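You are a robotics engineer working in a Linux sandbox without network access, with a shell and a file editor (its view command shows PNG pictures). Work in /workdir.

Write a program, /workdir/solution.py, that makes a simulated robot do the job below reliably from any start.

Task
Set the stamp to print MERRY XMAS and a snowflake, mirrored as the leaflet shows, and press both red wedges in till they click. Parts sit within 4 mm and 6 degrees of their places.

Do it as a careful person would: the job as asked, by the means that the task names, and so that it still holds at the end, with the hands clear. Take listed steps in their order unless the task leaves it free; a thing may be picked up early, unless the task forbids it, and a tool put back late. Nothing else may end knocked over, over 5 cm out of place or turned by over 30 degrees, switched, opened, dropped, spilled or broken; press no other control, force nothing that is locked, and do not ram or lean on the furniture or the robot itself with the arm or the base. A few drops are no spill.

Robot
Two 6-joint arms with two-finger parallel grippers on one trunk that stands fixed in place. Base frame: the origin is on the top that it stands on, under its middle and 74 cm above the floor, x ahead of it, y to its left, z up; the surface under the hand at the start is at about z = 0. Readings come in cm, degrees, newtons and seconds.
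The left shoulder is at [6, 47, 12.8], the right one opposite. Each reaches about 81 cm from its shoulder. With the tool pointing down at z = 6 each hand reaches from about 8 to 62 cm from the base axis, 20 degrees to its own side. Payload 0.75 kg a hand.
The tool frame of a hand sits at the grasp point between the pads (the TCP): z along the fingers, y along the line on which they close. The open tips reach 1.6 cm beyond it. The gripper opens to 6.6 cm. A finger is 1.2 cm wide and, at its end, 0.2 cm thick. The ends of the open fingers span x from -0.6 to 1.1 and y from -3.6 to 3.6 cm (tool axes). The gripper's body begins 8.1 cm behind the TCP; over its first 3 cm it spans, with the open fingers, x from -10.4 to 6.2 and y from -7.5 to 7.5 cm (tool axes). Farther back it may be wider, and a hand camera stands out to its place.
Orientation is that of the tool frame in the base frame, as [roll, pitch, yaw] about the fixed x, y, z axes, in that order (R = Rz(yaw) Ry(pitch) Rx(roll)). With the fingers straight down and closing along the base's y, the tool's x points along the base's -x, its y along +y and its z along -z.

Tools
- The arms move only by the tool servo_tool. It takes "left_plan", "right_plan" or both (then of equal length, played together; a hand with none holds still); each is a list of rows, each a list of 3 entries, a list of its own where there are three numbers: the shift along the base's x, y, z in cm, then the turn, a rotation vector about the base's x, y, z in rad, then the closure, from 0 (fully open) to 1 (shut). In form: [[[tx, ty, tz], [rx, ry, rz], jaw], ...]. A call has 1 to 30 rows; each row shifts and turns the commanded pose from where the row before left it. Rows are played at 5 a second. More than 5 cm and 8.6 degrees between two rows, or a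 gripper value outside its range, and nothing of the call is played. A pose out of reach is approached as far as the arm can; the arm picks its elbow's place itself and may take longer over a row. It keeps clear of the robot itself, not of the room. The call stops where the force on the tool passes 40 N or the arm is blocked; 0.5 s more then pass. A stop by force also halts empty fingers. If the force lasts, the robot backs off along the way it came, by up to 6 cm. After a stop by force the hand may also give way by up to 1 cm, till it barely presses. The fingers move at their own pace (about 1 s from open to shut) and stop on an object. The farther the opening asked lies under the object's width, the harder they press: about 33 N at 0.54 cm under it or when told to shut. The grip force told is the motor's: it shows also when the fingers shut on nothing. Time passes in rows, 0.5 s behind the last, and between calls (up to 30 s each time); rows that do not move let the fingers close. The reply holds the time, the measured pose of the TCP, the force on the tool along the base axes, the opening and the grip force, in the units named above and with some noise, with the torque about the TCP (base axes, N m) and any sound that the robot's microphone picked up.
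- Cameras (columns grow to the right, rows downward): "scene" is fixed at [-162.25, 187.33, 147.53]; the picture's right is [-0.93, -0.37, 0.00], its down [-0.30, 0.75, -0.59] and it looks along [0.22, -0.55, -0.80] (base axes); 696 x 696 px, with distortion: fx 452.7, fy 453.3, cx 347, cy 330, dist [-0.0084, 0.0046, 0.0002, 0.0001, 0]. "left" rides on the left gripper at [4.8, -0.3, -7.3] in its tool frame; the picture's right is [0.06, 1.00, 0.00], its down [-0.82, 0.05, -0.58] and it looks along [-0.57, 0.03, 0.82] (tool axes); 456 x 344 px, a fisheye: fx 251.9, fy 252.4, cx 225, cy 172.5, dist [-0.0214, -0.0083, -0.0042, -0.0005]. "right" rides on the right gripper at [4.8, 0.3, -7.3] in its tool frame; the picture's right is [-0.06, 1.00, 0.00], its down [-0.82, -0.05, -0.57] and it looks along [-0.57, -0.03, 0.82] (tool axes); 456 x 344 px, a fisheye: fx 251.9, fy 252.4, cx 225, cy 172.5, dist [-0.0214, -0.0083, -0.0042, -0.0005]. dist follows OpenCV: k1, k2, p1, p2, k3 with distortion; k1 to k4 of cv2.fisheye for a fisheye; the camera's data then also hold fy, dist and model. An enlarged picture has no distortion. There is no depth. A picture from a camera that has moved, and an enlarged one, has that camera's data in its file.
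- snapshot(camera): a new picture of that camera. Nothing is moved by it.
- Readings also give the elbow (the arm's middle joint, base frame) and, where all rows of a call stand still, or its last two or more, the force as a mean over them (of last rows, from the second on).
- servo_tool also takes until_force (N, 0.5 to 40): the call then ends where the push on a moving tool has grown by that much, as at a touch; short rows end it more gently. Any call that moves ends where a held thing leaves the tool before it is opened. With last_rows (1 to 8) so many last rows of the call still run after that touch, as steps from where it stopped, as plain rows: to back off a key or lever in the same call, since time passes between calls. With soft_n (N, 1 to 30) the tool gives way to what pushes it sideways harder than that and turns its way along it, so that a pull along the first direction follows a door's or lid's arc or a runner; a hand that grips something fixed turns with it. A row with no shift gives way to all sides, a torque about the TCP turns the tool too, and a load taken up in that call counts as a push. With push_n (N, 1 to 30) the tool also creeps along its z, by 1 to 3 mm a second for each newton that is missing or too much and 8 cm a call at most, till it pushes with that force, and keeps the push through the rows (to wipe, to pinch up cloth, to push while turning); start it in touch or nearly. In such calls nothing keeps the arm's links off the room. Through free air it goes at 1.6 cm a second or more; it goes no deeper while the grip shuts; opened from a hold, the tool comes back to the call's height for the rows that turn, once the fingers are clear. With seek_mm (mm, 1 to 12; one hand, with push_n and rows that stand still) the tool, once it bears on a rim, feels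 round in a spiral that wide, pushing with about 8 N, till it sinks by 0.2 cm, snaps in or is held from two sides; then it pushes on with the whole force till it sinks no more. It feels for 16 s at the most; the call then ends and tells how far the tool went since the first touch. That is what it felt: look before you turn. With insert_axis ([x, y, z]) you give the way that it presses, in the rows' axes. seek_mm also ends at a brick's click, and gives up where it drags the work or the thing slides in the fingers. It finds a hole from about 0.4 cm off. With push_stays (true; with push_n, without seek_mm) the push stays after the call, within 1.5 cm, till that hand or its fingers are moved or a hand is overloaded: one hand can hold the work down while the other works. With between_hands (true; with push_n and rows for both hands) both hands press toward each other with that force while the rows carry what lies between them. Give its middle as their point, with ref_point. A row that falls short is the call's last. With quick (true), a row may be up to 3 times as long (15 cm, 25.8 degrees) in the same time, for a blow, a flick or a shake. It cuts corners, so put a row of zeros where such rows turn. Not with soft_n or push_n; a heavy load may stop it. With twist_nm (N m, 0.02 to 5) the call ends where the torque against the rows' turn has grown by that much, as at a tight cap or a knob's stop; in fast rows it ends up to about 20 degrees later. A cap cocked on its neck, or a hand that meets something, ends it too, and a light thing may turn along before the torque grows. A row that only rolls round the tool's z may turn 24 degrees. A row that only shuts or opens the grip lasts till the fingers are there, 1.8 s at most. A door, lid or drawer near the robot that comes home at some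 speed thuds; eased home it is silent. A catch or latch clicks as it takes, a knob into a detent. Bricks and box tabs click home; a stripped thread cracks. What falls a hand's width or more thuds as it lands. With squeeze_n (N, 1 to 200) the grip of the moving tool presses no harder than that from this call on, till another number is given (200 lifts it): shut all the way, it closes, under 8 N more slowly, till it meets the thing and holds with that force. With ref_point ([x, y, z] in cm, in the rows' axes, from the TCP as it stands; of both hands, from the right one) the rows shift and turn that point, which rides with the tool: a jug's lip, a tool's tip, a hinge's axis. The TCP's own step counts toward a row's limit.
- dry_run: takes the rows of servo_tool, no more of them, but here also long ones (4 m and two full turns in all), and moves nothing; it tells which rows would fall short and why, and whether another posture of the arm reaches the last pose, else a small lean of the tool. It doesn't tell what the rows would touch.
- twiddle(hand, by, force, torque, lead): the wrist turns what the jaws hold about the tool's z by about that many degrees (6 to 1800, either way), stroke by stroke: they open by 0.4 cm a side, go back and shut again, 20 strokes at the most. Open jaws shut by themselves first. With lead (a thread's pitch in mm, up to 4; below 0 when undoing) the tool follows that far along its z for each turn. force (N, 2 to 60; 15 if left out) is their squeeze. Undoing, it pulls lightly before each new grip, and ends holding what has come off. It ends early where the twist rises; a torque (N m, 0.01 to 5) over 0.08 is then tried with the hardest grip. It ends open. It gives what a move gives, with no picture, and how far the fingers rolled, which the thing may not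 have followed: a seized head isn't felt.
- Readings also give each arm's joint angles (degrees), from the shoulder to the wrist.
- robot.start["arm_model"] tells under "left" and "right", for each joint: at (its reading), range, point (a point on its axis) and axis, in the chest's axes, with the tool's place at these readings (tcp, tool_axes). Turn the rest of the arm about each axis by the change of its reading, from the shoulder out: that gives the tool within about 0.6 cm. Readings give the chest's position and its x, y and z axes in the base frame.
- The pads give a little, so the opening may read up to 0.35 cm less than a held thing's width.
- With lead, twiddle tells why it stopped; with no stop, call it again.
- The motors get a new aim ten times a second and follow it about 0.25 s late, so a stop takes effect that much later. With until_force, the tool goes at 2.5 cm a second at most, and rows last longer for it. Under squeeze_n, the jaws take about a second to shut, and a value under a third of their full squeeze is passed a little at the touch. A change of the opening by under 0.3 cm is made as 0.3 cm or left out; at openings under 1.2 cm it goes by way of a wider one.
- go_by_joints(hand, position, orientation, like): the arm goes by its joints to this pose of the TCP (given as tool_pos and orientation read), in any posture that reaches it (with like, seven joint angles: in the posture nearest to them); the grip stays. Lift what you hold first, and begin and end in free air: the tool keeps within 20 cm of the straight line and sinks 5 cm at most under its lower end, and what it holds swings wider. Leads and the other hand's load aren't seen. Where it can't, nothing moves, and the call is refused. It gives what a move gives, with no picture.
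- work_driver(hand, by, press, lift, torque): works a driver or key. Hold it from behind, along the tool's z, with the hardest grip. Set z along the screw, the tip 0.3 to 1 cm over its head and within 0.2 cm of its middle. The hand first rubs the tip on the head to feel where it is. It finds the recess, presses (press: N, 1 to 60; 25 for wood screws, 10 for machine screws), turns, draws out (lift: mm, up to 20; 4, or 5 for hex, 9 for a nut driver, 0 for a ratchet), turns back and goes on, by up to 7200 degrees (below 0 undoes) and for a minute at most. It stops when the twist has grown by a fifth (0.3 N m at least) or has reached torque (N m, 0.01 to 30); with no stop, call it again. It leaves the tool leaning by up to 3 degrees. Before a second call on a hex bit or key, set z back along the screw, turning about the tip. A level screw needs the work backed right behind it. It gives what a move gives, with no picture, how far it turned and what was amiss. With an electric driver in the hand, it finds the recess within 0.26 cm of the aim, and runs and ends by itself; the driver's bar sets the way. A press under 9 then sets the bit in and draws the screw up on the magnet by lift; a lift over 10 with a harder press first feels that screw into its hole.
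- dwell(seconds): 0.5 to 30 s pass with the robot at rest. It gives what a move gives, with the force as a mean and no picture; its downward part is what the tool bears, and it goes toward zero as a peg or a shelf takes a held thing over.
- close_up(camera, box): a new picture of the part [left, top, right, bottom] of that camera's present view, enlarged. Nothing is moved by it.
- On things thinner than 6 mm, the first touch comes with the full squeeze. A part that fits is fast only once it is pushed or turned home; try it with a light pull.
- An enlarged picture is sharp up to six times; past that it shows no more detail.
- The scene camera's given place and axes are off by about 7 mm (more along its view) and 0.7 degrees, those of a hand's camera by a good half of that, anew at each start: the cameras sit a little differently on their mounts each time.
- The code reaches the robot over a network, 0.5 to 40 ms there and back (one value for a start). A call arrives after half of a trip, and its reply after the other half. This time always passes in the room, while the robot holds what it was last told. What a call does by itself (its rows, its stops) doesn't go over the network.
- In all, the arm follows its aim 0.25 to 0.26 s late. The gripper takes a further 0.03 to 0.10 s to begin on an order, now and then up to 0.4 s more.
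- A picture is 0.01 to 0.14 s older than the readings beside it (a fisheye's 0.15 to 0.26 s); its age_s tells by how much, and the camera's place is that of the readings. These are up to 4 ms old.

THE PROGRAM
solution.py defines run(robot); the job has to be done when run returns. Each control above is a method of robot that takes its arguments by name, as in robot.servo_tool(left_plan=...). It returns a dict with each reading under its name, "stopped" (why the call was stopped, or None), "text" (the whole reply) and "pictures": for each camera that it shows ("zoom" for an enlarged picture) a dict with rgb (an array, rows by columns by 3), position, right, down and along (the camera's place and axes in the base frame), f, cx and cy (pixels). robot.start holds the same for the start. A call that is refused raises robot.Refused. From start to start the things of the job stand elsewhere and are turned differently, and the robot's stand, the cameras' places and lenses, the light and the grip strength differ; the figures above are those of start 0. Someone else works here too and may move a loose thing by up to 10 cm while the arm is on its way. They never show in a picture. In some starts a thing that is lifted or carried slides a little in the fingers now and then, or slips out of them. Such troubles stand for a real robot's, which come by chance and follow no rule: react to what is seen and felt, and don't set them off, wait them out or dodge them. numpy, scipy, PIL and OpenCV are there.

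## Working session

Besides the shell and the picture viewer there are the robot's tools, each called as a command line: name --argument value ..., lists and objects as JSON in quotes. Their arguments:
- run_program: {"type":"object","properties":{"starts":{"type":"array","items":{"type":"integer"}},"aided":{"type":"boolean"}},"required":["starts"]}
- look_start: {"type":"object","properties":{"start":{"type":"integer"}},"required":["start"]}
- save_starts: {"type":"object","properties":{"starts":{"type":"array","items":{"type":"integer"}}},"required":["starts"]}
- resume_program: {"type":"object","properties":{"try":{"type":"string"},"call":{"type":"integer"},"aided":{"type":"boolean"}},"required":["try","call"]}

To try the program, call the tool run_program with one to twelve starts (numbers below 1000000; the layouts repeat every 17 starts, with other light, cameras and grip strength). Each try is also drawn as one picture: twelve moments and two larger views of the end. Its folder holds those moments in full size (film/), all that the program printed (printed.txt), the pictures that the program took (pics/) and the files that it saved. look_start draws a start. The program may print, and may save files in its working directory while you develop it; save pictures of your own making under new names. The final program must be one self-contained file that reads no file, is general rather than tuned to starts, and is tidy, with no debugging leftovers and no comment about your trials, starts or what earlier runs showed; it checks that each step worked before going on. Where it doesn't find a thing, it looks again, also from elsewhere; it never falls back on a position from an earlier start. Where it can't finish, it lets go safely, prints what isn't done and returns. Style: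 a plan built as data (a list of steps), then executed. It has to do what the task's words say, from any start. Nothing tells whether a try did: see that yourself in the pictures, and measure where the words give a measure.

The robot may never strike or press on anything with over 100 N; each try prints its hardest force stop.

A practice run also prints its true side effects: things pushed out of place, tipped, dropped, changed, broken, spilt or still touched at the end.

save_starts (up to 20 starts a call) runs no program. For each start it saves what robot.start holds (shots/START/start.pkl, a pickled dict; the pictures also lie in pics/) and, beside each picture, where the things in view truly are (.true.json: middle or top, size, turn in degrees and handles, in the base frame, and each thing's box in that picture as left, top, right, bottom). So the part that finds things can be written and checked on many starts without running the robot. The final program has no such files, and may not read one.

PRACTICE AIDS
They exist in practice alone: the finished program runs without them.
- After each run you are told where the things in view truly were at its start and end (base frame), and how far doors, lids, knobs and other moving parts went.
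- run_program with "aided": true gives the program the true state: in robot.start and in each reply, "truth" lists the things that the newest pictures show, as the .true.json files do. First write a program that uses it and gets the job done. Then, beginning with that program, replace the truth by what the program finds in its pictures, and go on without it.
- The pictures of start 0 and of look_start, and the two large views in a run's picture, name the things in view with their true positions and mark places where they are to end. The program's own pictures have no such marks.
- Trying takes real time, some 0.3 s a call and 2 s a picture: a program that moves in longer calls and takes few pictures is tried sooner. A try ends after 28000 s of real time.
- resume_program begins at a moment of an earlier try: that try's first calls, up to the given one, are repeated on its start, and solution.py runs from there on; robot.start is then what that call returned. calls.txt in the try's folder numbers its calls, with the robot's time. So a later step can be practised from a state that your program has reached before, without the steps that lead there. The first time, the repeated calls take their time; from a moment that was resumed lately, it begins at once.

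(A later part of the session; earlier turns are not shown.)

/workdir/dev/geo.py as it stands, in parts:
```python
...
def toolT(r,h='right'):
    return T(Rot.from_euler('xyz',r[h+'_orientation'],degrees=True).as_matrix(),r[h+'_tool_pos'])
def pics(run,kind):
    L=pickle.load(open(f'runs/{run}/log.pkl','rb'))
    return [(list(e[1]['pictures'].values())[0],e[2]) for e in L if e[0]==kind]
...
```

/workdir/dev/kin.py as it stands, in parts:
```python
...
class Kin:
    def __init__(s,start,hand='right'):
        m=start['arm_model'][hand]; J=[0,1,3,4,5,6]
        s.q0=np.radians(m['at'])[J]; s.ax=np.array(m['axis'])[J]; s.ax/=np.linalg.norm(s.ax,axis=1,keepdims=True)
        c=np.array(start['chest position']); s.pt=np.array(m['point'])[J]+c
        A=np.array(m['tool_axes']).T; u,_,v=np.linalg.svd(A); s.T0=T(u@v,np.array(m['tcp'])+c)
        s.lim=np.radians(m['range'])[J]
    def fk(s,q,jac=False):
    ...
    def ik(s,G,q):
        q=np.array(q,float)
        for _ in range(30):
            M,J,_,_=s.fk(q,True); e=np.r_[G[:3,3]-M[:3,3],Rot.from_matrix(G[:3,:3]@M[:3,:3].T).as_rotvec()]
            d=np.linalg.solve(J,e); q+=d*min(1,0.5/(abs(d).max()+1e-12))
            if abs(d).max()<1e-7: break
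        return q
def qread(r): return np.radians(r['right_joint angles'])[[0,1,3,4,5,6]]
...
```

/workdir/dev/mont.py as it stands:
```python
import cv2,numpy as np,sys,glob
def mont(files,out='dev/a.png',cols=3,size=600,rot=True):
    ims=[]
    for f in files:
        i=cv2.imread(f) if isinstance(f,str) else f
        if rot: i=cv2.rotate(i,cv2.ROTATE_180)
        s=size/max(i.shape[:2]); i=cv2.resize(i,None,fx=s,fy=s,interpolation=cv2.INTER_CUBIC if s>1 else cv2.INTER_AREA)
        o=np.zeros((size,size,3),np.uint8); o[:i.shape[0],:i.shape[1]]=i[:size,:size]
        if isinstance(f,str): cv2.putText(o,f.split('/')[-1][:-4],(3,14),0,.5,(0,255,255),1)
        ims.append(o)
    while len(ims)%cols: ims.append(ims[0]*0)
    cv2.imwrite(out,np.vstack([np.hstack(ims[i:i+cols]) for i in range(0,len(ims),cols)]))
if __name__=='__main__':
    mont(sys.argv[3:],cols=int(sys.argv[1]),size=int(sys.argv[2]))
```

View /workdir/dev/a.png

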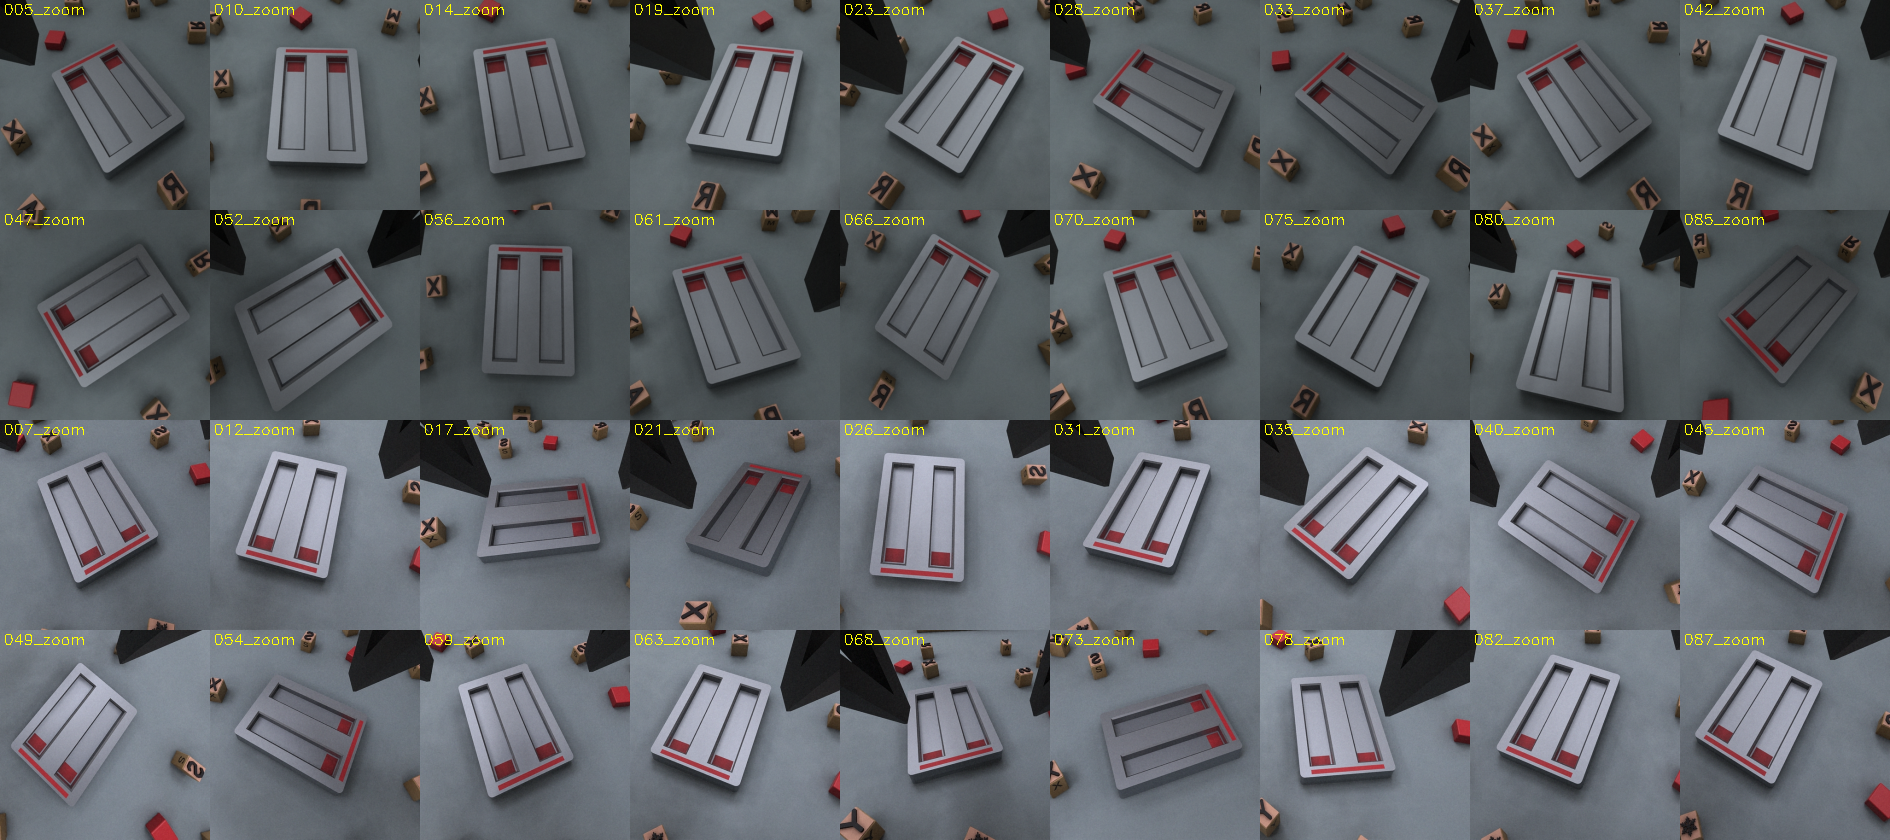

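```bash
cd /workdir; mkdir -p src; cat > src/10_math.py <<'E'
# ---------------------------------------------------------------- poses

inv = np.linalg.inv
norm = np.linalg.norm


def pose_of(rotation=np.eye(3), position=(0, 0, 0)):
    pose = np.eye(4)
    pose[:3, :3], pose[:3, 3] = rotation, position
    return pose


def shift(x, y, z):
    return pose_of(position=(x, y, z))


def turn(axis, degrees):
    return pose_of(Rotation.from_euler(axis, degrees, degrees=True).as_matrix())


def small_move(step):
    """The pose given by a shift and a rotation vector."""
    return pose_of(Rotation.from_rotvec(step[3:]).as_matrix(), step[:3])


def move_of(pose):
    """The inverse of small_move."""
    return np.r_[pose[:3, 3], Rotation.from_matrix(pose[:3, :3]).as_rotvec()]


def gap_between(pose, goal):
    """Shift and rotation vector, in the outer frame's axes, from pose to goal."""
    return np.r_[goal[:3, 3] - pose[:3, 3], Rotation.from_matrix(goal[:3, :3] @ pose[:3, :3].T).as_rotvec()]


def apply(pose, points):
    return np.asarray(points, float) @ pose[:3, :3].T + pose[:3, 3]


def from_axes(axes, position):
    """A pose from three roughly orthonormal axes."""
    left, _, right = np.linalg.svd(np.array(axes, float).T)
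    return pose_of(left @ right, position)


def unit(vectors):
    return vectors / (norm(vectors, axis=-1, keepdims=True) + 1e-12)


def yaw_of(pose):
    return np.degrees(np.arctan2(pose[1, 0], pose[0, 0]))


def tilt_of(pose):
    return np.degrees(np.arccos(np.clip(pose[2, 2], -1, 1)))


def on_table(x, y, yaw):
    return shift(x, y, 0) @ turn("z", yaw)


def levelled(pose):
    return on_table(pose[0, 3], pose[1, 3], yaw_of(pose))


def wrapped(degrees, period=360):
    return (degrees + period / 2) % period - period / 2


E
cat > src/20_view.py <<'E'
# ---------------------------------------------------------------- pictures

class View:
    """One picture of the hand camera, with its colours balanced on the table."""

    def __init__(self, picture, balance):
        self.f, self.fy = picture["f"], picture.get("fy", picture["f"])
        self.centre = np.array([picture["cx"], picture["cy"]])
        self.dist = picture["dist"] if picture.get("model") == "fisheye" else None
        self.rgb = cv2.GaussianBlur(picture["rgb"].astype(np.float32), (0, 0), 0.7) * np.float32(balance)
        self.size = np.array(self.rgb.shape[1::-1])
        self.read_pose = from_axes([picture[k] for k in ("right", "down", "along")], picture["position"])

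    def _stretch(self, angle):
        return 1 + sum(k * angle ** (2 * i + 2) for i, k in enumerate(self.dist))

    def project(self, points):
        """Pixels of points given in the camera's frame."""
        if self.dist is None:
            flat = points[..., :2] / np.maximum(points[..., 2:], 1e-3)
        else:
            radius = norm(points[..., :2], axis=-1, keepdims=True) + 1e-9
            angle = np.minimum(np.arctan2(radius, points[..., 2:]), 1.35)
            flat = points[..., :2] / radius * angle * self._stretch(angle)
        return flat * [self.f, self.fy] + self.centre

    def rays(self, pixels):
        flat = (np.asarray(pixels, float) - self.centre) / [self.f, self.fy]
        if self.dist is None:
            return unit(np.concatenate([flat, np.ones_like(flat[..., :1])], -1))
        angle = radius = norm(flat, axis=-1, keepdims=True) + 1e-9
        for _ in range(6):
            angle = np.minimum(radius / self._stretch(angle), 1.35)
        return np.concatenate([flat / radius * np.sin(angle), np.cos(angle)], -1)

    def shows(self, pixels, margin=3):
        return np.all((pixels > margin) & (pixels < self.size - 1 - margin), -1)

    def sample(self, pixels):
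        maps = np.float32(pixels).reshape(len(pixels), -1, 2)
        return cv2.remap(self.rgb, maps, None, cv2.INTER_LINEAR).reshape(pixels.shape[:-1] + (3,))

    def plan_view(self, frame, half, per_cm):
        """The picture redrawn on the x-y plane of a frame (given in the camera's); rows run along y."""
        ticks = np.arange(-round(half * per_cm), round(half * per_cm) + 1) / per_cm
        x, y = np.meshgrid(ticks, ticks)
        return self.sample(self.project(apply(frame, np.stack([x, y, 0 * x], -1)))), ticks


def table_balance(picture):
    """Colour gains that make the table a neutral mid grey."""
    rgb = picture["rgb"][5:110, 60:-60].reshape(-1, 3).astype(float)
    return 110 / np.median(rgb, 0)


def is_red(rgb):
    return (rgb[..., 0] > 1.75 * rgb[..., 1] + 6) & (rgb[..., 1] < 1.35 * rgb[..., 2] + 8)


def is_wood(rgb):
    """The colours of a block: its wooden body and its salmon pad."""
    return (rgb[..., 0] > 1.4 * rgb[..., 2] + 7) & ~is_red(rgb)


def is_grey(rgb):
    return (rgb[..., 1] > 42) & (abs(rgb[..., 0] - rgb[..., 2]) < 0.2 * rgb[..., 1] + 3)


# An edge is sought in one mix of the colours, which falls on leaving the known side of the edge.
# Edges of the holder's grey top may rise or fall; there the first one from the inside counts.
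GREY, RED, PAD, WOOD = range(4)
EDGE_MIX = np.array([[0.3, 0.4, 0.3], [1, -0.5, -0.5], [1, 0, 0], [1, 0, -1]])
EDGE_STRENGTH = np.array([2.0, 3.0, 6.0, 2.0])


def edge_table(points, tangents, outward, kind):
    """Edge samples as rows: point, tangent, direction out of the known side, kind."""
    points = np.asarray(points, float)
    rest = [np.broadcast_to(a, points.shape) for a in (tangents, outward)]
    return np.c_[points, rest[0], rest[1], np.full(len(points), kind)]


def find_edges(view, pose, edges, reach):
    """Where the picture shows each edge sample: pixel, normal, and whether it was found."""
    points = apply(pose, edges[:, :3])
    pixels = view.project(points)
    tangent = unit(view.project(apply(pose, edges[:, :3] + 0.01 * edges[:, 3:6])) - pixels)
    normal = tangent[:, ::-1] * [-1, 1]
    outward = view.project(apply(pose, edges[:, :3] + 0.01 * edges[:, 6:9])) - pixels
    normal *= np.sign((normal * outward).sum(1))[:, None]
    per_cm = view.f / np.median(norm(points, axis=1))
    span = max(2.0, round(reach * per_cm))
    across = np.arange(-span - 3, span + 3.1, 0.5)
    along = np.linspace(-1, 1, 5) * np.clip(0.04 * per_cm, 1, 3)
    profile = view.sample(pixels[:, None, None] + normal[:, None, None] * across[:, None, None]
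                          + tangent[:, None, None] * along[:, None]).mean(2)
    kind = edges[:, 9].astype(int)
    fall = -gaussian_filter1d((profile * EDGE_MIX[kind][:, None]).sum(2), 1.5, axis=1, order=1, mode="nearest") * 2
    fall[kind == GREY] = abs(fall[kind == GREY])
    inner = fall[:, 5:-5]
    peaks = (inner >= fall[:, 4:-6]) & (inner > fall[:, 6:-4]) & (inner > EDGE_STRENGTH[kind][:, None])
    strength = np.where(peaks, inner, 0)
    first = (strength > 0.3 * strength.max(1, keepdims=True)).argmax(1)
    best = np.where(kind == GREY, first, strength.argmax(1)) + 5
    rows = np.arange(len(edges))
    before, peak, after = (fall[rows, best + i] for i in (-1, 0, 1))
    offset = across[best] + 0.25 * (before - after) / np.minimum(before - 2 * peak + after, -1e-6)
    inside, outside = profile[rows, best - 5], profile[rows, best + 5]
    colour_fits = np.choose(kind, [is_grey(inside) & ~is_wood(outside), is_red(inside), is_wood(inside),
                                   is_wood(inside) & (outside[:, 0] - outside[:, 2] < 0.6 * (inside[:, 0] - inside[:, 2]))])
    return pixels + normal * offset[:, None], normal, peaks.any(1) & colour_fits & view.shows(pixels, 5)


Fit = namedtuple("Fit", "pose spread support error")


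def fit_pose(view, guess, edges_from, slack, reaches):
    """Fits a model's pose in the camera's frame to the edges in a picture.

    edges_from(eye) gives the model's edges as seen from a point of its frame; slack holds the standard deviations
    (cm, rad) of the guess. The result tells the pose, its covariance, the share of the edges found, their scatter (cm).
    """
    pose = guess
    prior = np.diag(1 / np.asarray(slack, float) ** 2)
    for reach in reaches:
        edges = edges_from(inv(pose)[:3, 3])
        if len(edges) < 8:
            return Fit(guess, inv(prior), 0.0, 1.0)
        found, normal, good = find_edges(view, pose, edges, reach)
        points, found, normal = edges[good, :3], found[good], normal[good]
        if len(points) < 8:
            return Fit(guess, inv(prior), 0.0, 1.0)
        per_cm = view.f / np.median(norm(apply(pose, points), axis=1))
        scale = max(reach / 4, 0.5 / per_cm)

        def misses(trial):
            return ((view.project(apply(trial, points)) - found) * normal).sum(1) / per_cm

        for _ in range(3):
            miss = misses(pose)
            slope = np.stack([(misses(pose @ small_move(1e-4 * step)) - miss) / 1e-4 for step in np.eye(6)], 1)
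            weight = 1 / (1 + (miss / scale) ** 2) ** 2 / (0.02 ** 2 + (1 / per_cm) ** 2)
            information = slope.T @ (slope * weight[:, None]) + prior
            pose = pose @ small_move(-np.linalg.solve(information, slope.T @ (weight * miss)
                                                      + prior @ move_of(inv(guess) @ pose)))
    miss = abs(misses(pose))
    return Fit(pose, inv(information), (miss < 0.02 + 0.8 / per_cm).sum() / len(edges), np.median(miss))


E
cat > src/30_models.py <<'E'
# ---------------------------------------------------------------- shapes of the parts

def rectangle_edges(x0, x1, y0, y1, z, kind, known_inside=True, spacing=0.3):
    corners = np.array([[x0, y0, z], [x1, y0, z], [x1, y1, z], [x0, y1, z]], float)
    sides = []
    for start, end in zip(corners, np.roll(corners, -1, 0)):
        length, tangent = norm(end - start), unit(end - start)
        inset = min(0.45, 0.3 * length) if length > 3 else 0.15
        at = np.linspace(inset, length - inset, max(int(length / spacing), 9 if length > 1 else 2))
        outward = np.cross(tangent, [0, 0, 1]) * (1 if known_inside else -1)
        sides.append(edge_table(start + at[:, None] * tangent, tangent, outward, kind))
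    return np.vstack(sides)


def box_outline(half, radius, centre, eye, kind):
    """The outline of a box with rounded edges as seen from eye."""
    core, eye = np.array(half) - radius, eye - centre
    sides = []
    for axis, sign_a, sign_b in itertools.product(range(3), (1, -1), (1, -1)):
        a, b = (axis + 1) % 3, (axis + 2) % 3
        if (sign_a * eye[a] > core[a]) != (sign_b * eye[b] > core[b]):
            points = np.zeros((12, 3))
            points[:, axis] = np.linspace(-0.85, 0.85, 12) * core[axis]
            points[:, a], points[:, b] = sign_a * core[a], sign_b * core[b]
            outward = unit(np.cross(np.eye(3)[axis], points[0] - eye))
            outward *= np.sign(outward @ points[0])
            sides.append(edge_table(points + radius * outward + centre, np.eye(3)[axis], outward, kind))
    return np.vstack(sides)


def behind_box(points, eye, pose, low, high):
    """Which points a box (corners low and high in the frame of pose) hides from eye."""
    start, ends = apply(inv(pose), eye), apply(inv(pose), points)
    bounds = (np.array([low, high])[:, None] - start) / (ends - start + 1e-9)
    enter, leave = bounds.min(0).max(1), bounds.max(0).min(1)
    return (enter < leave) & (enter < 1) & (leave > 0)


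def snowflake_lines():
    lines = []
    for angle in np.radians(90 + 60 * np.arange(6)):
        def heading(by):
            return np.array([np.cos(angle + by), np.sin(angle + by)])
        lines.append([(0, 0), 0.665 * heading(0)])
        for root, length in ((0.265, 0.2), (0.45, 0.145)):
            fork = root * heading(0)
            lines.append([fork + length * heading(0.8), fork, fork + length * heading(-0.8)])
    return lines


class Glyph:
    """The raised, mirrored sign on a block, drawn in round-ended strokes."""

    def __init__(self, lines, half_width=0.131, reversible=False):
        self.strokes = np.array([pair for line in lines for pair in zip(line, line[1:])], float)
        self.half_width, self.reversible = half_width, reversible
        points, normals = [], []
        for start, end in self.strokes:
            tangent = unit(end - start)
            side = tangent[::-1] * [-1, 1]
            rim = [(start + at * tangent, sign * side)
                   for at in np.arange(0.04, norm(end - start), 0.09) for sign in (1, -1)]
            rim += [(tip, sign * tangent * np.cos(a) + side * np.sin(a))
                    for tip, sign in ((start, -1), (end, 1)) for a in (-0.8, 0, 0.8)]
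            points += [point + half_width * normal for point, normal in rim]
            normals += [normal for _, normal in rim]
        points, normals = np.array(points), np.array(normals)
        free = self.distance(points + 0.09 * normals) > 0.08
        self.rim, self.normals = points[free], normals[free]

    def distance(self, points):
        start, run = self.strokes[:, 0], self.strokes[:, 1] - self.strokes[:, 0]
        share = np.clip(((points[:, None] - start) * run).sum(2) / (run * run).sum(1), 0, 1)
        return norm(points[:, None] - start - share[..., None] * run, axis=2).min(1) - self.half_width

    def edges(self, eye):
        """The sign's outline against the pad: the foot of the walls that face the eye, the top of the others."""
        facing = ((eye[:2] - self.rim) * self.normals).sum(1) > 0
        points = np.c_[self.rim, np.where(facing, PAD_TOP, BLOCK_SIZE[2])]
        normals = np.c_[self.normals, np.zeros(len(points))]
        beside = points + 0.06 * normals
        sight = (eye - beside) / (eye - beside)[:, 2:]
        backdrop = beside - sight * (beside[:, 2:] - PAD_TOP)
        clear = np.all(abs(backdrop[:, :2]) < PAD_HALF, 1)
        for height in np.linspace(0, BLOCK_SIZE[2] - PAD_TOP, 3):
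            clear &= self.distance((backdrop + height * sight)[:, :2]) > 0.03
        return edge_table(points, np.cross(normals, [0, 0, 1]), -normals, PAD)[clear]


GLYPHS = {
    "M": Glyph([[(-0.52, -0.72), (-0.52, 0.72), (0, -0.21), (0.52, 0.72), (0.52, -0.72)]]),
    "E": Glyph([[(-0.41, 0.72), (0.415, 0.72), (0.415, -0.72), (-0.41, -0.72)], [(0.415, 0), (-0.255, 0)]]),
    "R": Glyph([[(0.415, -0.72), (0.415, 0.72), (-0.19, 0.72), (-0.425, 0.5), (-0.425, 0.19), (-0.19, -0.025),
                 (0.415, -0.025)], [(-0.06, -0.025), (-0.465, -0.72)]]),
    "Y": Glyph([[(-0.515, 0.72), (0, 0), (0.515, 0.72)], [(0, 0), (0, -0.72)]]),
    "X": Glyph([[(-0.46, -0.72), (0.46, 0.72)], [(-0.46, 0.72), (0.46, -0.72)]], reversible=True),
    "A": Glyph([[(-0.52, -0.72), (0, 0.72), (0.52, -0.72)], [(-0.355, -0.26), (0.355, -0.26)]]),
    "S": Glyph([[(-0.4, 0.52), (-0.2, 0.72), (0.2, 0.72), (0.4, 0.52), (0.4, 0.285), (0.28, 0.13), (-0.28, -0.13),
                 (-0.4, -0.285), (-0.4, -0.52), (-0.2, -0.72), (0.2, -0.72), (0.4, -0.52)]], reversible=True),
    "*": Glyph(snowflake_lines(), half_width=0.052, reversible=True),
}


def block_edges(sign, eye):
    """A block's edges in its own frame: origin under its middle, the sign upright along y."""
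    half = np.array([*BLOCK_SIZE[:2], BODY_TOP]) / 2
    body = box_outline(half, 0.06, np.array([0, 0, half[2]]), eye, WOOD)
    pad = rectangle_edges(-PAD_HALF[0], PAD_HALF[0], -PAD_HALF[1], PAD_HALF[1], PAD_TOP, WOOD)
    sight = eye - pad[:, :3]
    overhangs = -(sight * pad[:, 6:9]).sum(1) > 0.4 * sight[:, 2]
    return np.vstack([GLYPHS[sign].edges(eye), body[body[:, 2] < BODY_TOP - 0.15], pad[overhangs]])


def red_box_edges(size, eye):
    half = np.array(size) / 2
    return box_outline(half, 0.1, np.array([0, 0, half[2]]), eye, RED)


HOLDER_EDGES = np.vstack(
    [rectangle_edges(-5.907, 5.907, -4.305, 4.305, HOLDER_TOP, GREY, spacing=0.45),
     rectangle_edges(-5.657, -5.257, -3.3, 3.3, HOLDER_TOP, RED)]
    + [rectangle_edges(-4.93, 4.93, y - 1.185, y + 1.185, HOLDER_TOP, GREY, known_inside=False) for y in ROW_Y])
PAD_EDGES = np.vstack([edge_table([(-3.456, y + d, FLOOR) for d in np.linspace(-0.7, 0.7, 8)], (0, 1, 0), (1, 0, 0), RED)
                       for y in ROW_Y])


def holder_edges(eye):
    """The holder's edges in its own frame: origin under its middle, the red bar towards -x."""
    points = PAD_EDGES[:, :3]
    at_top = points + (eye - points) * (HOLDER_TOP - FLOOR) / (eye[2] - FLOOR)
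    in_sight = (at_top[:, 0] > -4.6) & (abs(abs(at_top[:, 1]) - ROW_Y[0]) < 0.95)
    return np.vstack([HOLDER_EDGES, PAD_EDGES[in_sight]])


E
cat > src/00_head.py <<'E'
"""Sets a stamp to print MERRY XMAS and a snowflake, and locks both rows with the red wedges."""
import itertools
from collections import namedtuple

import cv2
import numpy as np
from scipy.ndimage import gaussian_filter1d
from scipy.spatial.transform import Rotation

BLOCK_SIZE = (1.6, 2.0, 2.5)
BODY_TOP, PAD_TOP, PAD_HALF = 2.2, 2.28, (0.755, 0.955)
WEDGE_SIZE = (1.4, 2.0, 2.0)
HOLDER_TOP, FLOOR = 1.6, 0.6
ROW_Y = (2.2, -2.2)


E
cat > dev/load.py <<'E'
import glob,sys,pickle,json,time
sys.path.insert(0,'/workdir/dev')
exec(compile(''.join(open(f).read() for f in sorted(glob.glob('/workdir/src/*.py'))),'/workdir/main.py','exec'))
open('/workdir/main.py','w').write(''.join(open(f).read() for f in sorted(glob.glob('/workdir/src/*.py'))))
np.set_printoptions(precision=2,suppress=True,linewidth=200)
def draw(view,pose,edges,reach=0.05,scale=1):
    im=np.clip(view.rgb[:,:,::-1],0,255).astype(np.uint8); im=cv2.resize(im,None,fx=scale,fy=scale)
    f,n,g=find_edges(view,pose,edges,reach); u=view.project(apply(pose,edges[:,:3]))
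    for a,b,ok in zip(u,f,g):
        if abs(a).max()<3000: cv2.circle(im,tuple(np.round((a+.5)*scale-.5).astype(int).tolist()),1,(0,255,0) if ok and norm(a-b)<1.2 else (0,255,255) if ok else (255,0,255),-1)
    return im
E
cat > dev/k2.py <<'E'
from load import *
from kin import Kin,qread,toolT,pics
from scipy.optimize import least_squares
from mont import mont
ims=[]
for run,s in (('008_start10',10),('008_start14',14)):
    st=pickle.load(open(f'shots/{s}/start.pkl','rb')); K=Kin(st); bal=table_balance(st['pictures']['right'])
    t=[t for t in json.load(open(f'shots/{s}/pics/000_right.true.json'))['things'] if 'holder' in t['name']][0]
    H=on_table(*t['centre'][:2],t['yaw']); D=[]
    L=pickle.load(open(f'runs/{run}/log.pkl','rb')); X0=None; Xs=[]
    for i,e in enumerate(L):
        if e[0]=='zoom': Xs.append(move_of(inv(toolT(e[2]))@View(e[1]['pictures']['zoom'],bal).read_pose))
    X0=small_move(np.mean(Xs,0)); print('mount std',np.std(Xs,0)*[1,1,1,57,57,57])
    for i,e in enumerate(L):
        if e[0]!='zoom': continue
        v=View(e[1]['pictures']['zoom'],bal); M=inv(v.read_pose)@H; best=None
        im,tk=v.plan_view(M@shift(0,0,1.6),10,10); n,lab,stt,cen=cv2.connectedComponentsWithStats(is_red(im).astype(np.uint8))
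        k=[j for j in range(1,n) if stt[j,3]>50 and stt[j,2]<20]
        if not k: print('no bar'); continue
        c=cen[k[0]]/10-10; M=M@shift(c[0]+5.45,c[1],0)
        for dy in(-4,0,4):
          for dz in (-1,0,1):
            f=fit_pose(v,M@shift(-5.45,0,dz)@turn('z',dy)@shift(5.45,0,0),holder_edges,[2,2,2,.1,.1,.1],(.4,.25,.12,.06))
            if best is None or f.support>best.support: best=f
        if len(ims)<8 and best.support<.75: ims.append(draw(v,best.pose,holder_edges(inv(best.pose)[:3,3])))
        q=K.ik(v.read_pose@inv(X0),qread(e[2])); qc=K.ik(pose_of(L[i-1][2],L[i-1][1]),q)
        D.append((q,H@inv(best.pose),best.support,q-qc,best.pose,np.r_[e[2]['right_ft_force'],e[2]['right_moment']]))
    print(np.array([d[2] for d in D]))
    pickle.dump((D,X0,H),open(f'dev/k{s}.pkl','wb'))
mont(ims,cols=4,size=456,rot=False)
E
time python3 dev/k2.py
```

```text
mount std [0.07 0.08 0.02 0.07 0.06 0.03]
[0.97 1.   0.99 0.98 0.99 0.88 0.91 1.   1.   1.   1.   1.   0.98 0.99 0.99 0.99 1.   0.83 0.96 0.95 0.85 0.94 0.99 0.93 1.   0.94]
mount std [0.05 0.06 0.02 0.06 0.04 0.03]
[0.98 0.97 0.85 0.84 1.   0.98 1.   1.   0.99 1.   0.88 0.99 0.97 0.94 0.87 0.99 0.96 0.96 1.   1.   1.   1.   0.99 0.99 0.99 0.93]Traceback (most recent call last):
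  File "/workdir/dev/k2.py", line 30, in <module>
    mont(ims,cols=4,size=456,rot=False)
    ~~~~^^^^^^^^^^^^^^^^^^^^^^^^^^^^^^^
  File "/workdir/dev/mont.py", line 12, in mont
    cv2.imwrite(out,np.vstack([np.hstack(ims[i:i+cols]) for i in range(0,len(ims),cols)]))
                    ~~~~~~~~~^^^^^^^^^^^^^^^^^^^^^^^^^^^^^^^^^^^^^^^^^^^^^^^^^^^^^^^^^^^^
    return _nx.concatenate(arrs, 0, dtype=dtype, casting=casting)
           ~~~~~~~~~~~~~~~^^^^^^^^^^^^^^^^^^^^^^^^^^^^^^^^^^^^^^^
ValueError: need at least one array to concatenate

real	0m8.012s
user	0m7.924s
sys	0m0.184s
```

View /workdir/dev/a.png

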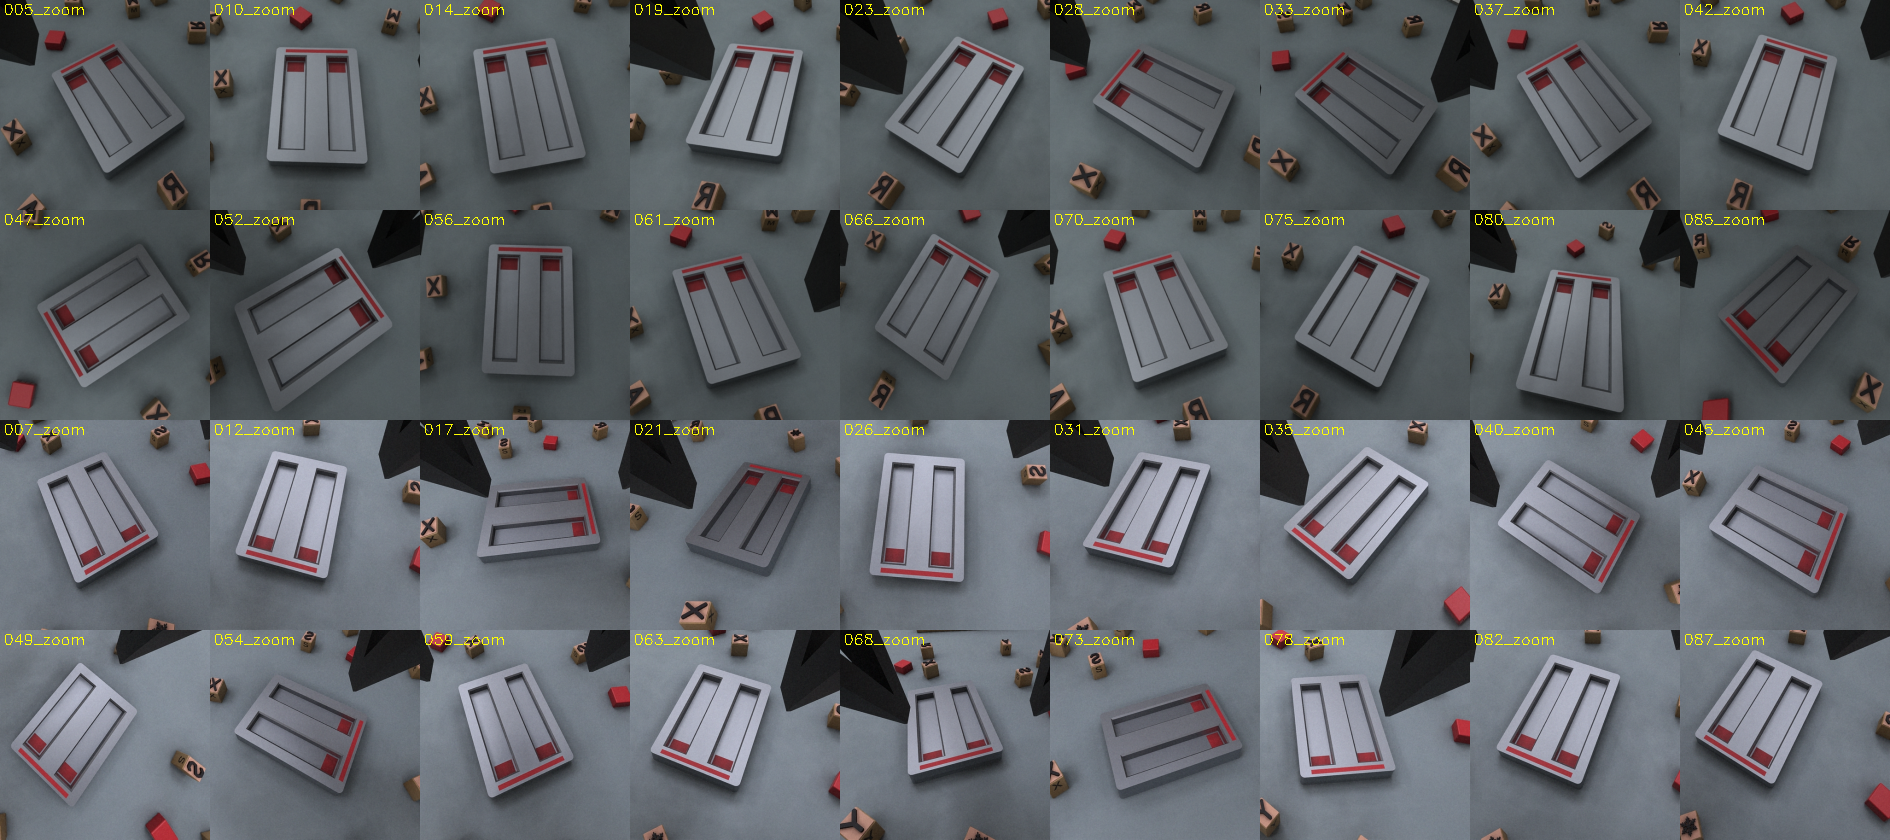

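```bash
cd /workdir; cat > dev/k3.py <<'E'
from load import *
from kin import Kin,qread,toolT,pics
from scipy.optimize import least_squares
for run,s in (('008_start10',10),('008_start14',14)):
    st=pickle.load(open(f'shots/{s}/start.pkl','rb')); K=Kin(st)
    D,X0,H=pickle.load(open(f'dev/k{s}.pkl','rb'))
    Z=pics(run,'zoom')
    A=np.vstack([np.c_[toolT(r)[:3,:3],np.eye(3)] for p,r in Z]); b=np.concatenate([p['position']-np.array(r['right_tool_pos']) for p,r in Z])
    x=np.linalg.lstsq(A,b,rcond=None)[0]; print('cam = tool + R a + b',x,np.std(A@x-b))
    X0[:3,3]=x[:3]+[0,0,0]
    Q=np.array([K.ik(toolT(r),qread(r)) for p,r in Z]); print('q ik - q read',np.degrees(np.std(Q-[qread(r) for p,r in Z],0)))
    def grav(q):
        M,J,ax,pt=K.fk(q,True); 
        cs=[(pt[1]+pt[2])/2,(pt[2]+pt[4])/2,pt[5]]; ms=[.8,.7,.9]; first=[1,2,4]
        return np.array([sum(m*np.cross(c-pt[j],[0,0,-9.8])@ax[j]/100 for c,m,f in zip(cs,ms,first) if f>=j) for j in range(6)])
    G=np.array([grav(q) for q in Q])
    for mode in (0,1):
        def tools(v): return [K.fk(q+v[:6]+mode*g*np.r_[0,v[15:17],0,v[17],0]) for q,g in zip(Q,G)]
        def res(v):
            Hh=H@on_table(v[12],v[13],v[14]); r=[]
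            for Tt,d in zip(tools(v),D):
                e=gap_between(Tt@X0@small_move(v[6:12])@d[4],Hh); r.append(e*[1,1,1,30,30,30])
            return np.r_[np.concatenate(r),v[12:14]*3,v[14]*.3,v[15:]*1]
        so=least_squares(res,np.zeros(18)); v=so.x
        print(s,mode,'dq',np.degrees(v[:6]),'mount',v[6:9],np.degrees(v[9:12]),'H',v[12:15],'sag',np.degrees(v[15:]),'rms',so.fun[:6*len(D)].reshape(-1,6).std(0)/[1,1,1,.52,.52,.52])
    Hh=H@on_table(v[12],v[13],v[14])
    E=np.array([np.degrees(K.ik(Hh@inv(d[4])@inv(X0@small_move(v[6:12])),q)-q-v[:6]-g*np.r_[0,v[15:17],0,v[17],0]) for d,q,g in zip(D,Q,G)])
    lag=np.degrees([d[3] for d in D]); lag-=lag.mean(0)
    print('joint resid std',E.std(0),'corr with lag',[round(np.corrcoef(E[:,j],lag[:,j])[0,1],2) for j in range(6)],'lag std',lag.std(0),'G',G.mean(0),G.std(0))
    if s==10: print(np.c_[E,lag][:14])
E
python3 dev/k3.py
```

```text
cam = tool + R a + b [ 4.77  0.29 -7.31  0.11 -0.05  0.05] 0.015479731460763807
q ik - q read [0.04 0.04 0.05 0.04 0.04 0.06]
10 0 dq [ 0.25 -0.09 -0.03 -0.13 -0.37  2.98] mount [0.13 0.04 0.41] [ 0.15  2.03 -2.08] H [-0.04  0.05 -0.21] sag [0. 0. 0.] rms [0.03 0.06 0.04 0.1  0.08 0.05]
10 1 dq [ 0.24 -0.22 -0.45 -0.12 -0.42 -8.99] mount [1.07 0.16 0.47] [ 0.12 -4.85  7.76] H [-0.04  0.04 -0.24] sag [ 0.03  0.13 -0.14] rms [0.03 0.06 0.04 0.1  0.09 0.06]
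joint resid std [0.16 0.14 0.21 0.13 0.14 0.17] corr with lag [np.float64(0.24), np.float64(-0.5), np.float64(-0.14), np.float64(0.25), np.float64(-0.48), np.float64(0.29)] lag std [0.41 0.42 0.66 0.6  0.49 0.46] G [ 0.    3.97  3.61 -0.02 -0.02  0.  ] [0.   1.51 0.16 0.15 0.14 0.  ]
[[-0.03  0.06 -0.1  -0.08  0.1  -0.07 -0.06  0.21 -0.26  0.31 -0.01 -0.11]
 [-0.14 -0.04  0.03  0.05  0.04 -0.16  0.19  0.22 -0.73  0.29  0.54  0.21]
 [-0.26 -0.11  0.13  0.16 -0.12 -0.16 -0.41 -0.22 -0.57  0.58 -0.2  -0.26]
 [-0.05 -0.14  0.3  -0.08 -0.22 -0.11  0.24  0.69 -1.2   0.01  0.84  0.67]
 [-0.13 -0.35  0.51  0.1  -0.3  -0.05 -0.27  0.37 -0.92 -0.05  0.81  0.62]
 [-0.08  0.07 -0.16  0.05  0.07 -0.14 -0.67 -0.1   0.16  0.47 -0.87 -0.94]
 [-0.17  0.19 -0.24  0.15  0.13 -0.27 -0.53 -0.79  0.13  0.15 -0.28 -0.08]
 [-0.18  0.05 -0.04  0.08  0.01 -0.2  -0.33 -0.29 -0.45  0.3   0.03 -0.42]
 [-0.08 -0.03  0.14 -0.05 -0.03 -0.12  0.25  0.3   0.27  0.02  0.5   0.73]
 [-0.04  0.23 -0.18 -0.04  0.16 -0.05  0.82 -0.35 -0.34 -1.12 -0.47  0.57]
 [-0.02 -0.11  0.11  0.17 -0.19 -0.09 -0.58 -0.1  -0.36  0.55  0.44 -0.27]
 [-0.08 -0.09  0.04  0.12 -0.03  0.04 -0.35 -0.02  0.49  0.65 -0.11 -0.28]
 [-0.22  0.05 -0.05  0.08  0.06 -0.25  0.04  0.23 -0.18  0.36 -0.12 -0.1 ]
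 [-0.11 -0.01 -0.1   0.25 -0.01 -0.13 -0.5  -0.33 -0.24  0.65  0.17 -0.36]]
cam = tool + R a + b [ 4.77  0.29 -7.29  0.03  0.09  0.06] 0.014199740517634238
q ik - q read [0.03 0.04 0.05 0.04 0.06 0.06]
14 0 dq [ 1.41 -0.39  0.86 -1.51 -2.37 -7.41] mount [ 0.43 -0.27 -0.63] [-0.16 -5.24  7.13] H [ 0.02 -0.06  0.87] sag [0. 0. 0.] rms [0.05 0.03 0.05 0.11 0.08 0.05]
14 1 dq [  1.43  -0.53   1.45  -1.51  -2.39 -10.83] mount [ 0.74 -0.24 -0.62] [-0.15 -7.22  9.93] H [ 0.01 -0.05  0.88] sag [ 0.03 -0.15 -0.04] rms [0.04 0.03 0.03 0.1  0.09 0.05]
joint resid std [0.17 0.17 0.19 0.09 0.15 0.2 ] corr with lag [np.float64(0.23), np.float64(-0.5), np.float64(-0.17), np.float64(0.33), np.float64(-0.02), np.float64(0.05)] lag std [0.46 0.46 0.53 0.53 0.57 0.52] G [ 0.    3.68  3.56 -0.01 -0.04  0.  ] [0.   1.09 0.14 0.14 0.11 0.  ]
```

```bash
cd /workdir
cat > src/40_arm.py <<'E'
# ---------------------------------------------------------------- the arm

class Trouble(Exception):
    """Something did not work; the step that met it looks again and retries."""


def hand_down(yaw, lean=0.0):
    """Fingers down, the camera on the side opposite to the heading yaw; lean tips the wrist towards the heading."""
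    return turn("z", yaw) @ turn("y", 180 + lean)


class Arm:
    """The right arm. Poses given and told are true poses: the readings corrected by the calibration."""

    JOINTS = [0, 1, 3, 4, 5, 6]
    PLAY = np.radians([0.26, 0.58, 0.5, 0.7, 0.3, 0.35])   # how far friction keeps each joint behind its aim
    SAG = np.radians([0, 0.58, 0.35, 0, 0.25, 0])
    OPEN = 6.6

    def __init__(self, robot):
        self.robot = robot
        model, chest = robot.start["arm_model"]["right"], np.array(robot.start["chest position"])
        self.zero = np.radians(model["at"])[self.JOINTS]
        self.limits = np.radians(model["range"])[self.JOINTS]
        self.axes = unit(np.array(model["axis"])[self.JOINTS])
        self.points = np.array(model["point"])[self.JOINTS] + chest
        self.home = from_axes(model["tool_axes"], np.array(model["tcp"]) + chest)
        self.offsets, self.play, self.closure = np.zeros(6), np.zeros(6), 0.0
        self.note(robot.start)
        self.lens = robot.start["pictures"]["right"]
        self.balance = table_balance(self.lens)
        self.wide = View(self.lens, self.balance)
        self.given_mount = self.mount = inv(self.forward(self.joints)) @ self.wide.read_pose

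    def note(self, reply):
        self.reply = reply
        read = pose_of(Rotation.from_euler("xyz", reply["right_orientation"], degrees=True).as_matrix(),
                       reply["right_tool_pos"])
        self.joints = self.refine(read, np.radians(reply["right_joint angles"])[self.JOINTS])[0]
        self.width = reply["right_grip_width"]

    @property
    def pose(self):
        return self.forward(self.joints + self.offsets)

    @property
    def camera(self):
        return self.pose @ self.mount

    def chain(self, joints):
        """The tool's pose and its Jacobian."""
        pose, axes, points = np.eye(4), [], []
        turns = Rotation.from_rotvec(self.axes * (joints - self.zero)[:, None]).as_matrix()
        for axis, point, rotation in zip(self.axes, self.points, turns):
            axes.append(pose[:3, :3] @ axis)
            points.append(apply(pose, point))
            pose = pose @ pose_of(rotation, point - rotation @ point)
        pose = pose @ self.home
        return pose, np.vstack([np.cross(axes, pose[:3, 3] - np.array(points)).T, np.transpose(axes)])

    def forward(self, joints):
        return self.chain(joints)[0]

    def refine(self, goal, joints):
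        for _ in range(25):
            pose, jacobian = self.chain(joints)
            step = np.linalg.lstsq(jacobian, gap_between(pose, goal), rcond=None)[0]
            joints = joints + step / max(1, abs(step).max() / 0.5)
            if abs(step).max() < 1e-5:
                return joints, True
        return joints, False

    def solve(self, goal, margin=6):
        """The joint readings at which the tool is truly at goal, or None where that is not well within reach."""
        wrist = apply(goal, (0, 0, -20)) - self.points[1]
        if norm(wrist) > 59.2:
            return None
        bearing = np.arctan2(wrist[1], wrist[0])
        roll = np.radians(wrapped(np.degrees(bearing - np.arctan2(goal[1, 1], goal[0, 1])) + 90))
        joints, solved = self.refine(goal, np.array([bearing, 0.3, 1.6, 0, 1.2, roll]))
        joints = np.radians(wrapped(np.degrees(joints - self.offsets)))
        room = np.minimum(joints - self.limits[:, 0], self.limits[:, 1] - joints)
        return joints if solved and room.min() > np.radians(margin) and joints[4] > 0.25 else None

    def line(self, start, end, step=3.0):
        """Poses along a straight line between two postures, with the hand turning the way the joints allow."""
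        first, last = self.forward(start), self.forward(end)
        count = int(max(norm(last[:3, 3] - first[:3, 3]) / step, abs(end - start).max() / 0.13,
                        norm(gap_between(first, last)[3:]) / 0.11)) + 1
        while True:
            poses = [pose_of(self.forward(start + (end - start) * share)[:3, :3],
                             first[:3, 3] + (last[:3, 3] - first[:3, 3]) * share)
                     for share in np.linspace(0, 1, count + 1)]
            if all(norm(gap_between(a, b)[3:]) < 0.14 for a, b in zip(poses, poses[1:])):
                return poses
            count += 1 + count // 5

    def rows(self, poses):
        gaps = [gap_between(a, b) for a, b in zip(poses, poses[1:])]
        return [[gap[:3].tolist(), gap[3:].tolist(), self.closure] for gap in gaps]

    def play_rows(self, rows, **options):
        for first in range(0, len(rows), 30):
            self.note(self.robot.servo_tool(right_plan=rows[first:first + 30], **options))
            if self.reply["stopped"]:
                break
        return self.reply["stopped"]

    def drive(self, target, step=3.0, **options):
        """One straight move to these joint readings; the aim first crosses each joint's play."""
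        start, wanted = self.joints, target - self.joints
        moving = abs(wanted) > np.radians(0.04)
        lead = np.where(moving, np.sign(wanted) * np.maximum(self.PLAY, np.sign(wanted) * self.play), self.play)
        aim = start + lead - self.SAG
        poses = [self.forward(start + self.play - self.SAG)] + self.line(aim, aim + wanted * moving, step)
        stopped = self.play_rows(self.rows(poses), **options)
        moved = self.joints - start
        self.play = np.where(abs(moved) > np.radians(0.12), np.sign(moved) * self.PLAY,
                             np.clip(lead + wanted * moving - moved, -self.PLAY, self.PLAY))
        return stopped

    def move(self, goal, within=0.3, step=3.0, rounds=4):
        """Goes straight to goal and trims until the tool is that close, as far as the rounds allow."""
        target = self.solve(goal, margin=1)
        if target is None:
            raise Trouble("a pose is out of reach")
        for _ in range(rounds):
            stopped = self.drive(target, step)
            if stopped:
                raise Trouble(f"the arm was stopped ({stopped})")
            gap = gap_between(self.pose, goal)
            if norm(gap[:3]) < within and norm(gap[3:]) < 0.006 + 0.06 * within:
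                return
            if norm(gap[:3]) > 3:
                raise Trouble("the arm fell short")

    def allows(self, postures):
        """Whether the robot's own check lets the arm go through these postures in straight lines."""
        poses = [self.forward(self.joints)]
        for start, end in zip([self.joints] + postures[:-1], postures):
            line = self.line(start, end, 6.0)
            poses += line[:0:-5][::-1]
        return "every row is in reach" in self.robot.dry_run(right_plan=self.rows(poses)[:30])["text"]

    def grip(self, opening):
        self.closure = float(np.clip(1 - opening / self.OPEN, 0, 1))
        self.play_rows([[[0, 0, 0], [0, 0, 0], self.closure]] * 2)

    def sees(self, points):
        """Pixels of points of the room in the wide picture."""
        return self.wide.project(apply(inv(self.camera), points))

    def zoom(self, point, radius):
        """An enlarged picture of what lies within that radius of a point."""
        centre = self.sees(point)
        half = np.clip(self.wide.f * radius / norm(point - self.camera[:3, 3]), 36, 150)
        centre = np.clip(centre, half, self.wide.size - half)
        reply = self.robot.close_up(camera="right", box=np.r_[centre - half, centre + half].tolist())
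        return View(reply["pictures"]["zoom"], self.balance)

    def snapshot(self):
        return View(self.robot.snapshot(camera="right")["pictures"]["right"], self.balance)

    def calibrate(self, sightings):
        """Fits joint offsets and the camera's mount to sightings (joints, fit) of one thing standing on the table.

        Returns how far off (cm) each sighting then is.
        """
        def gaps(values):
            mount, thing = self.given_mount @ small_move(values[6:12]), on_table(*values[12:])
            return np.array([gap_between(self.forward(joints + values[:6]) @ mount @ fit.pose, thing)
                             for joints, fit in sightings])

        def residuals(values):
            return np.r_[(gaps(values) / np.r_[[0.06] * 3, [0.003] * 3]).ravel(),
                         values[:6] / 0.04, values[6:9] / 0.4, values[9:12] / 0.008]

        first = self.forward(sightings[0][0] + self.offsets) @ self.mount @ sightings[0][1].pose
        guess = np.r_[self.offsets, move_of(inv(self.given_mount) @ self.mount), first[:2, 3], yaw_of(first)]
        values = least_squares(residuals, guess, loss="soft_l1", f_scale=2.5, x_scale="jac").x
        self.offsets, self.mount = values[:6], self.given_mount @ small_move(values[6:12])
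        return norm(gaps(values)[:, :3], axis=1)


E
sed -i 's/^from scipy.spatial.transform import Rotation/from scipy.optimize import least_squares\nfrom scipy.spatial import ConvexHull\nfrom scipy.spatial.transform import Rotation/' src/00_head.py
cat > dev/f1.py <<'E'
from load import *
class R: pass
out=[]
for s in (10,14):
    r=R(); r.start=pickle.load(open(f'shots/{s}/start.pkl','rb')); a=Arm(r)
    D,X0,H=pickle.load(open(f'dev/k{s}.pkl','rb')); L=[e for e in pickle.load(open(f'runs/008_start{s}/log.pkl','rb')) if e[0]=='zoom']
    S=[]
    for d,e in zip(D,L): a.note(e[2]); S.append((a.joints,Fit(d[4],0,0,0)))
    for n in (1,3,6,9,26):
        a.offsets=np.zeros(6); a.mount=a.given_mount
        e=a.calibrate(S[:n]); P=np.array([(a.forward(q+a.offsets)@a.mount@f.pose)[:3,3] for q,f in S])
        print(n,np.degrees(a.offsets),a.mount[:3,3],np.degrees(move_of(inv(a.given_mount)@a.mount)[3:]),e.max().round(2),P.mean(0),P.std(0))
    # fingers: picture redrawn on the planes y=+-3.3
    for y in (3.3,-3.3):
        fr=inv(a.mount)@shift(0,y,-1.5)@turn('x',90)
        im,tk=a.wide.plan_view(fr,4.5,50); im=np.clip(im*2.2,0,255).astype(np.uint8)
        for v in range(-4,5):
            cv2.line(im,(int((v+4.5)*50),0),(int((v+4.5)*50),450),(0,255,0) if v==0 else (0,90,0)); 
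            cv2.line(im,(0,int((v+1.5+4.5)*50)),(450,int((v+1.5+4.5)*50)),(0,255,0) if v==0 else (0,90,0))
        out.append(im)
cv2.imwrite('dev/a.png',np.hstack(out))
E
python3 dev/f1.py
```

```text
1 [ 0.    0.12  0.31  0.06 -0.34 -0.06] [ 4.67  0.23 -7.34] [-0.01 -0.   -0.01] 0.0 [ 31.11 -24.51   0.08] [0.45 0.4  0.09]
3 [-0.    0.14 -0.03 -0.19 -0.41 -0.16] [ 4.51  0.64 -7.09] [0.02 0.43 0.23] 0.02 [ 31.08 -24.36   0.01] [0.04 0.06 0.04]
6 [-0.    0.2  -0.29 -0.19 -0.45  0.14] [ 4.45  0.63 -6.99] [0.17 0.52 0.3 ] 0.06 [ 31.22 -24.25  -0.01] [0.02 0.03 0.03]
9 [ 0.    0.21 -0.34 -0.18 -0.42  0.11] [ 4.43  0.6  -6.97] [0.21 0.57 0.33] 0.06 [ 31.23 -24.23  -0.02] [0.02 0.04 0.04]
26 [ 0.01  0.18 -0.38 -0.17 -0.31  0.15] [ 4.45  0.63 -6.95] [0.22 0.51 0.29] 0.08 [ 31.19 -24.26   0.  ] [0.02 0.03 0.03]
1 [-0.   -0.3   0.19 -1.14 -1.68 -0.51] [ 4.76  0.38 -7.23] [ 0.   -0.05 -0.06] 0.0 [ 28.6  -26.29  -0.09] [0.59 0.45 0.12]
3 [ 0.   -0.    0.02 -1.46 -2.02  1.38] [ 5.33 -0.08 -7.4 ] [-0.12 -0.28 -0.07] 0.01 [ 29.4  -26.51  -0.01] [0.03 0.03 0.02]
6 [-0.    0.    0.17 -1.5  -2.11  1.3 ] [ 5.36 -0.07 -7.47] [-0.19 -0.29 -0.08] 0.03 [ 29.38 -26.55  -0.01] [0.02 0.03 0.02]
9 [-0.   -0.05  0.22 -1.49 -2.14  1.25] [ 5.35 -0.09 -7.48] [-0.15 -0.27 -0.06] 0.03 [ 29.37 -26.56  -0.01] [0.02 0.03 0.02]
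26 [ 0.   -0.07  0.35 -1.5  -2.21  1.2 ] [ 5.35 -0.09 -7.55] [-0.14 -0.26 -0.06] 0.06 [ 29.33 -26.59  -0.  ] [0.02 0.03 0.02]
```

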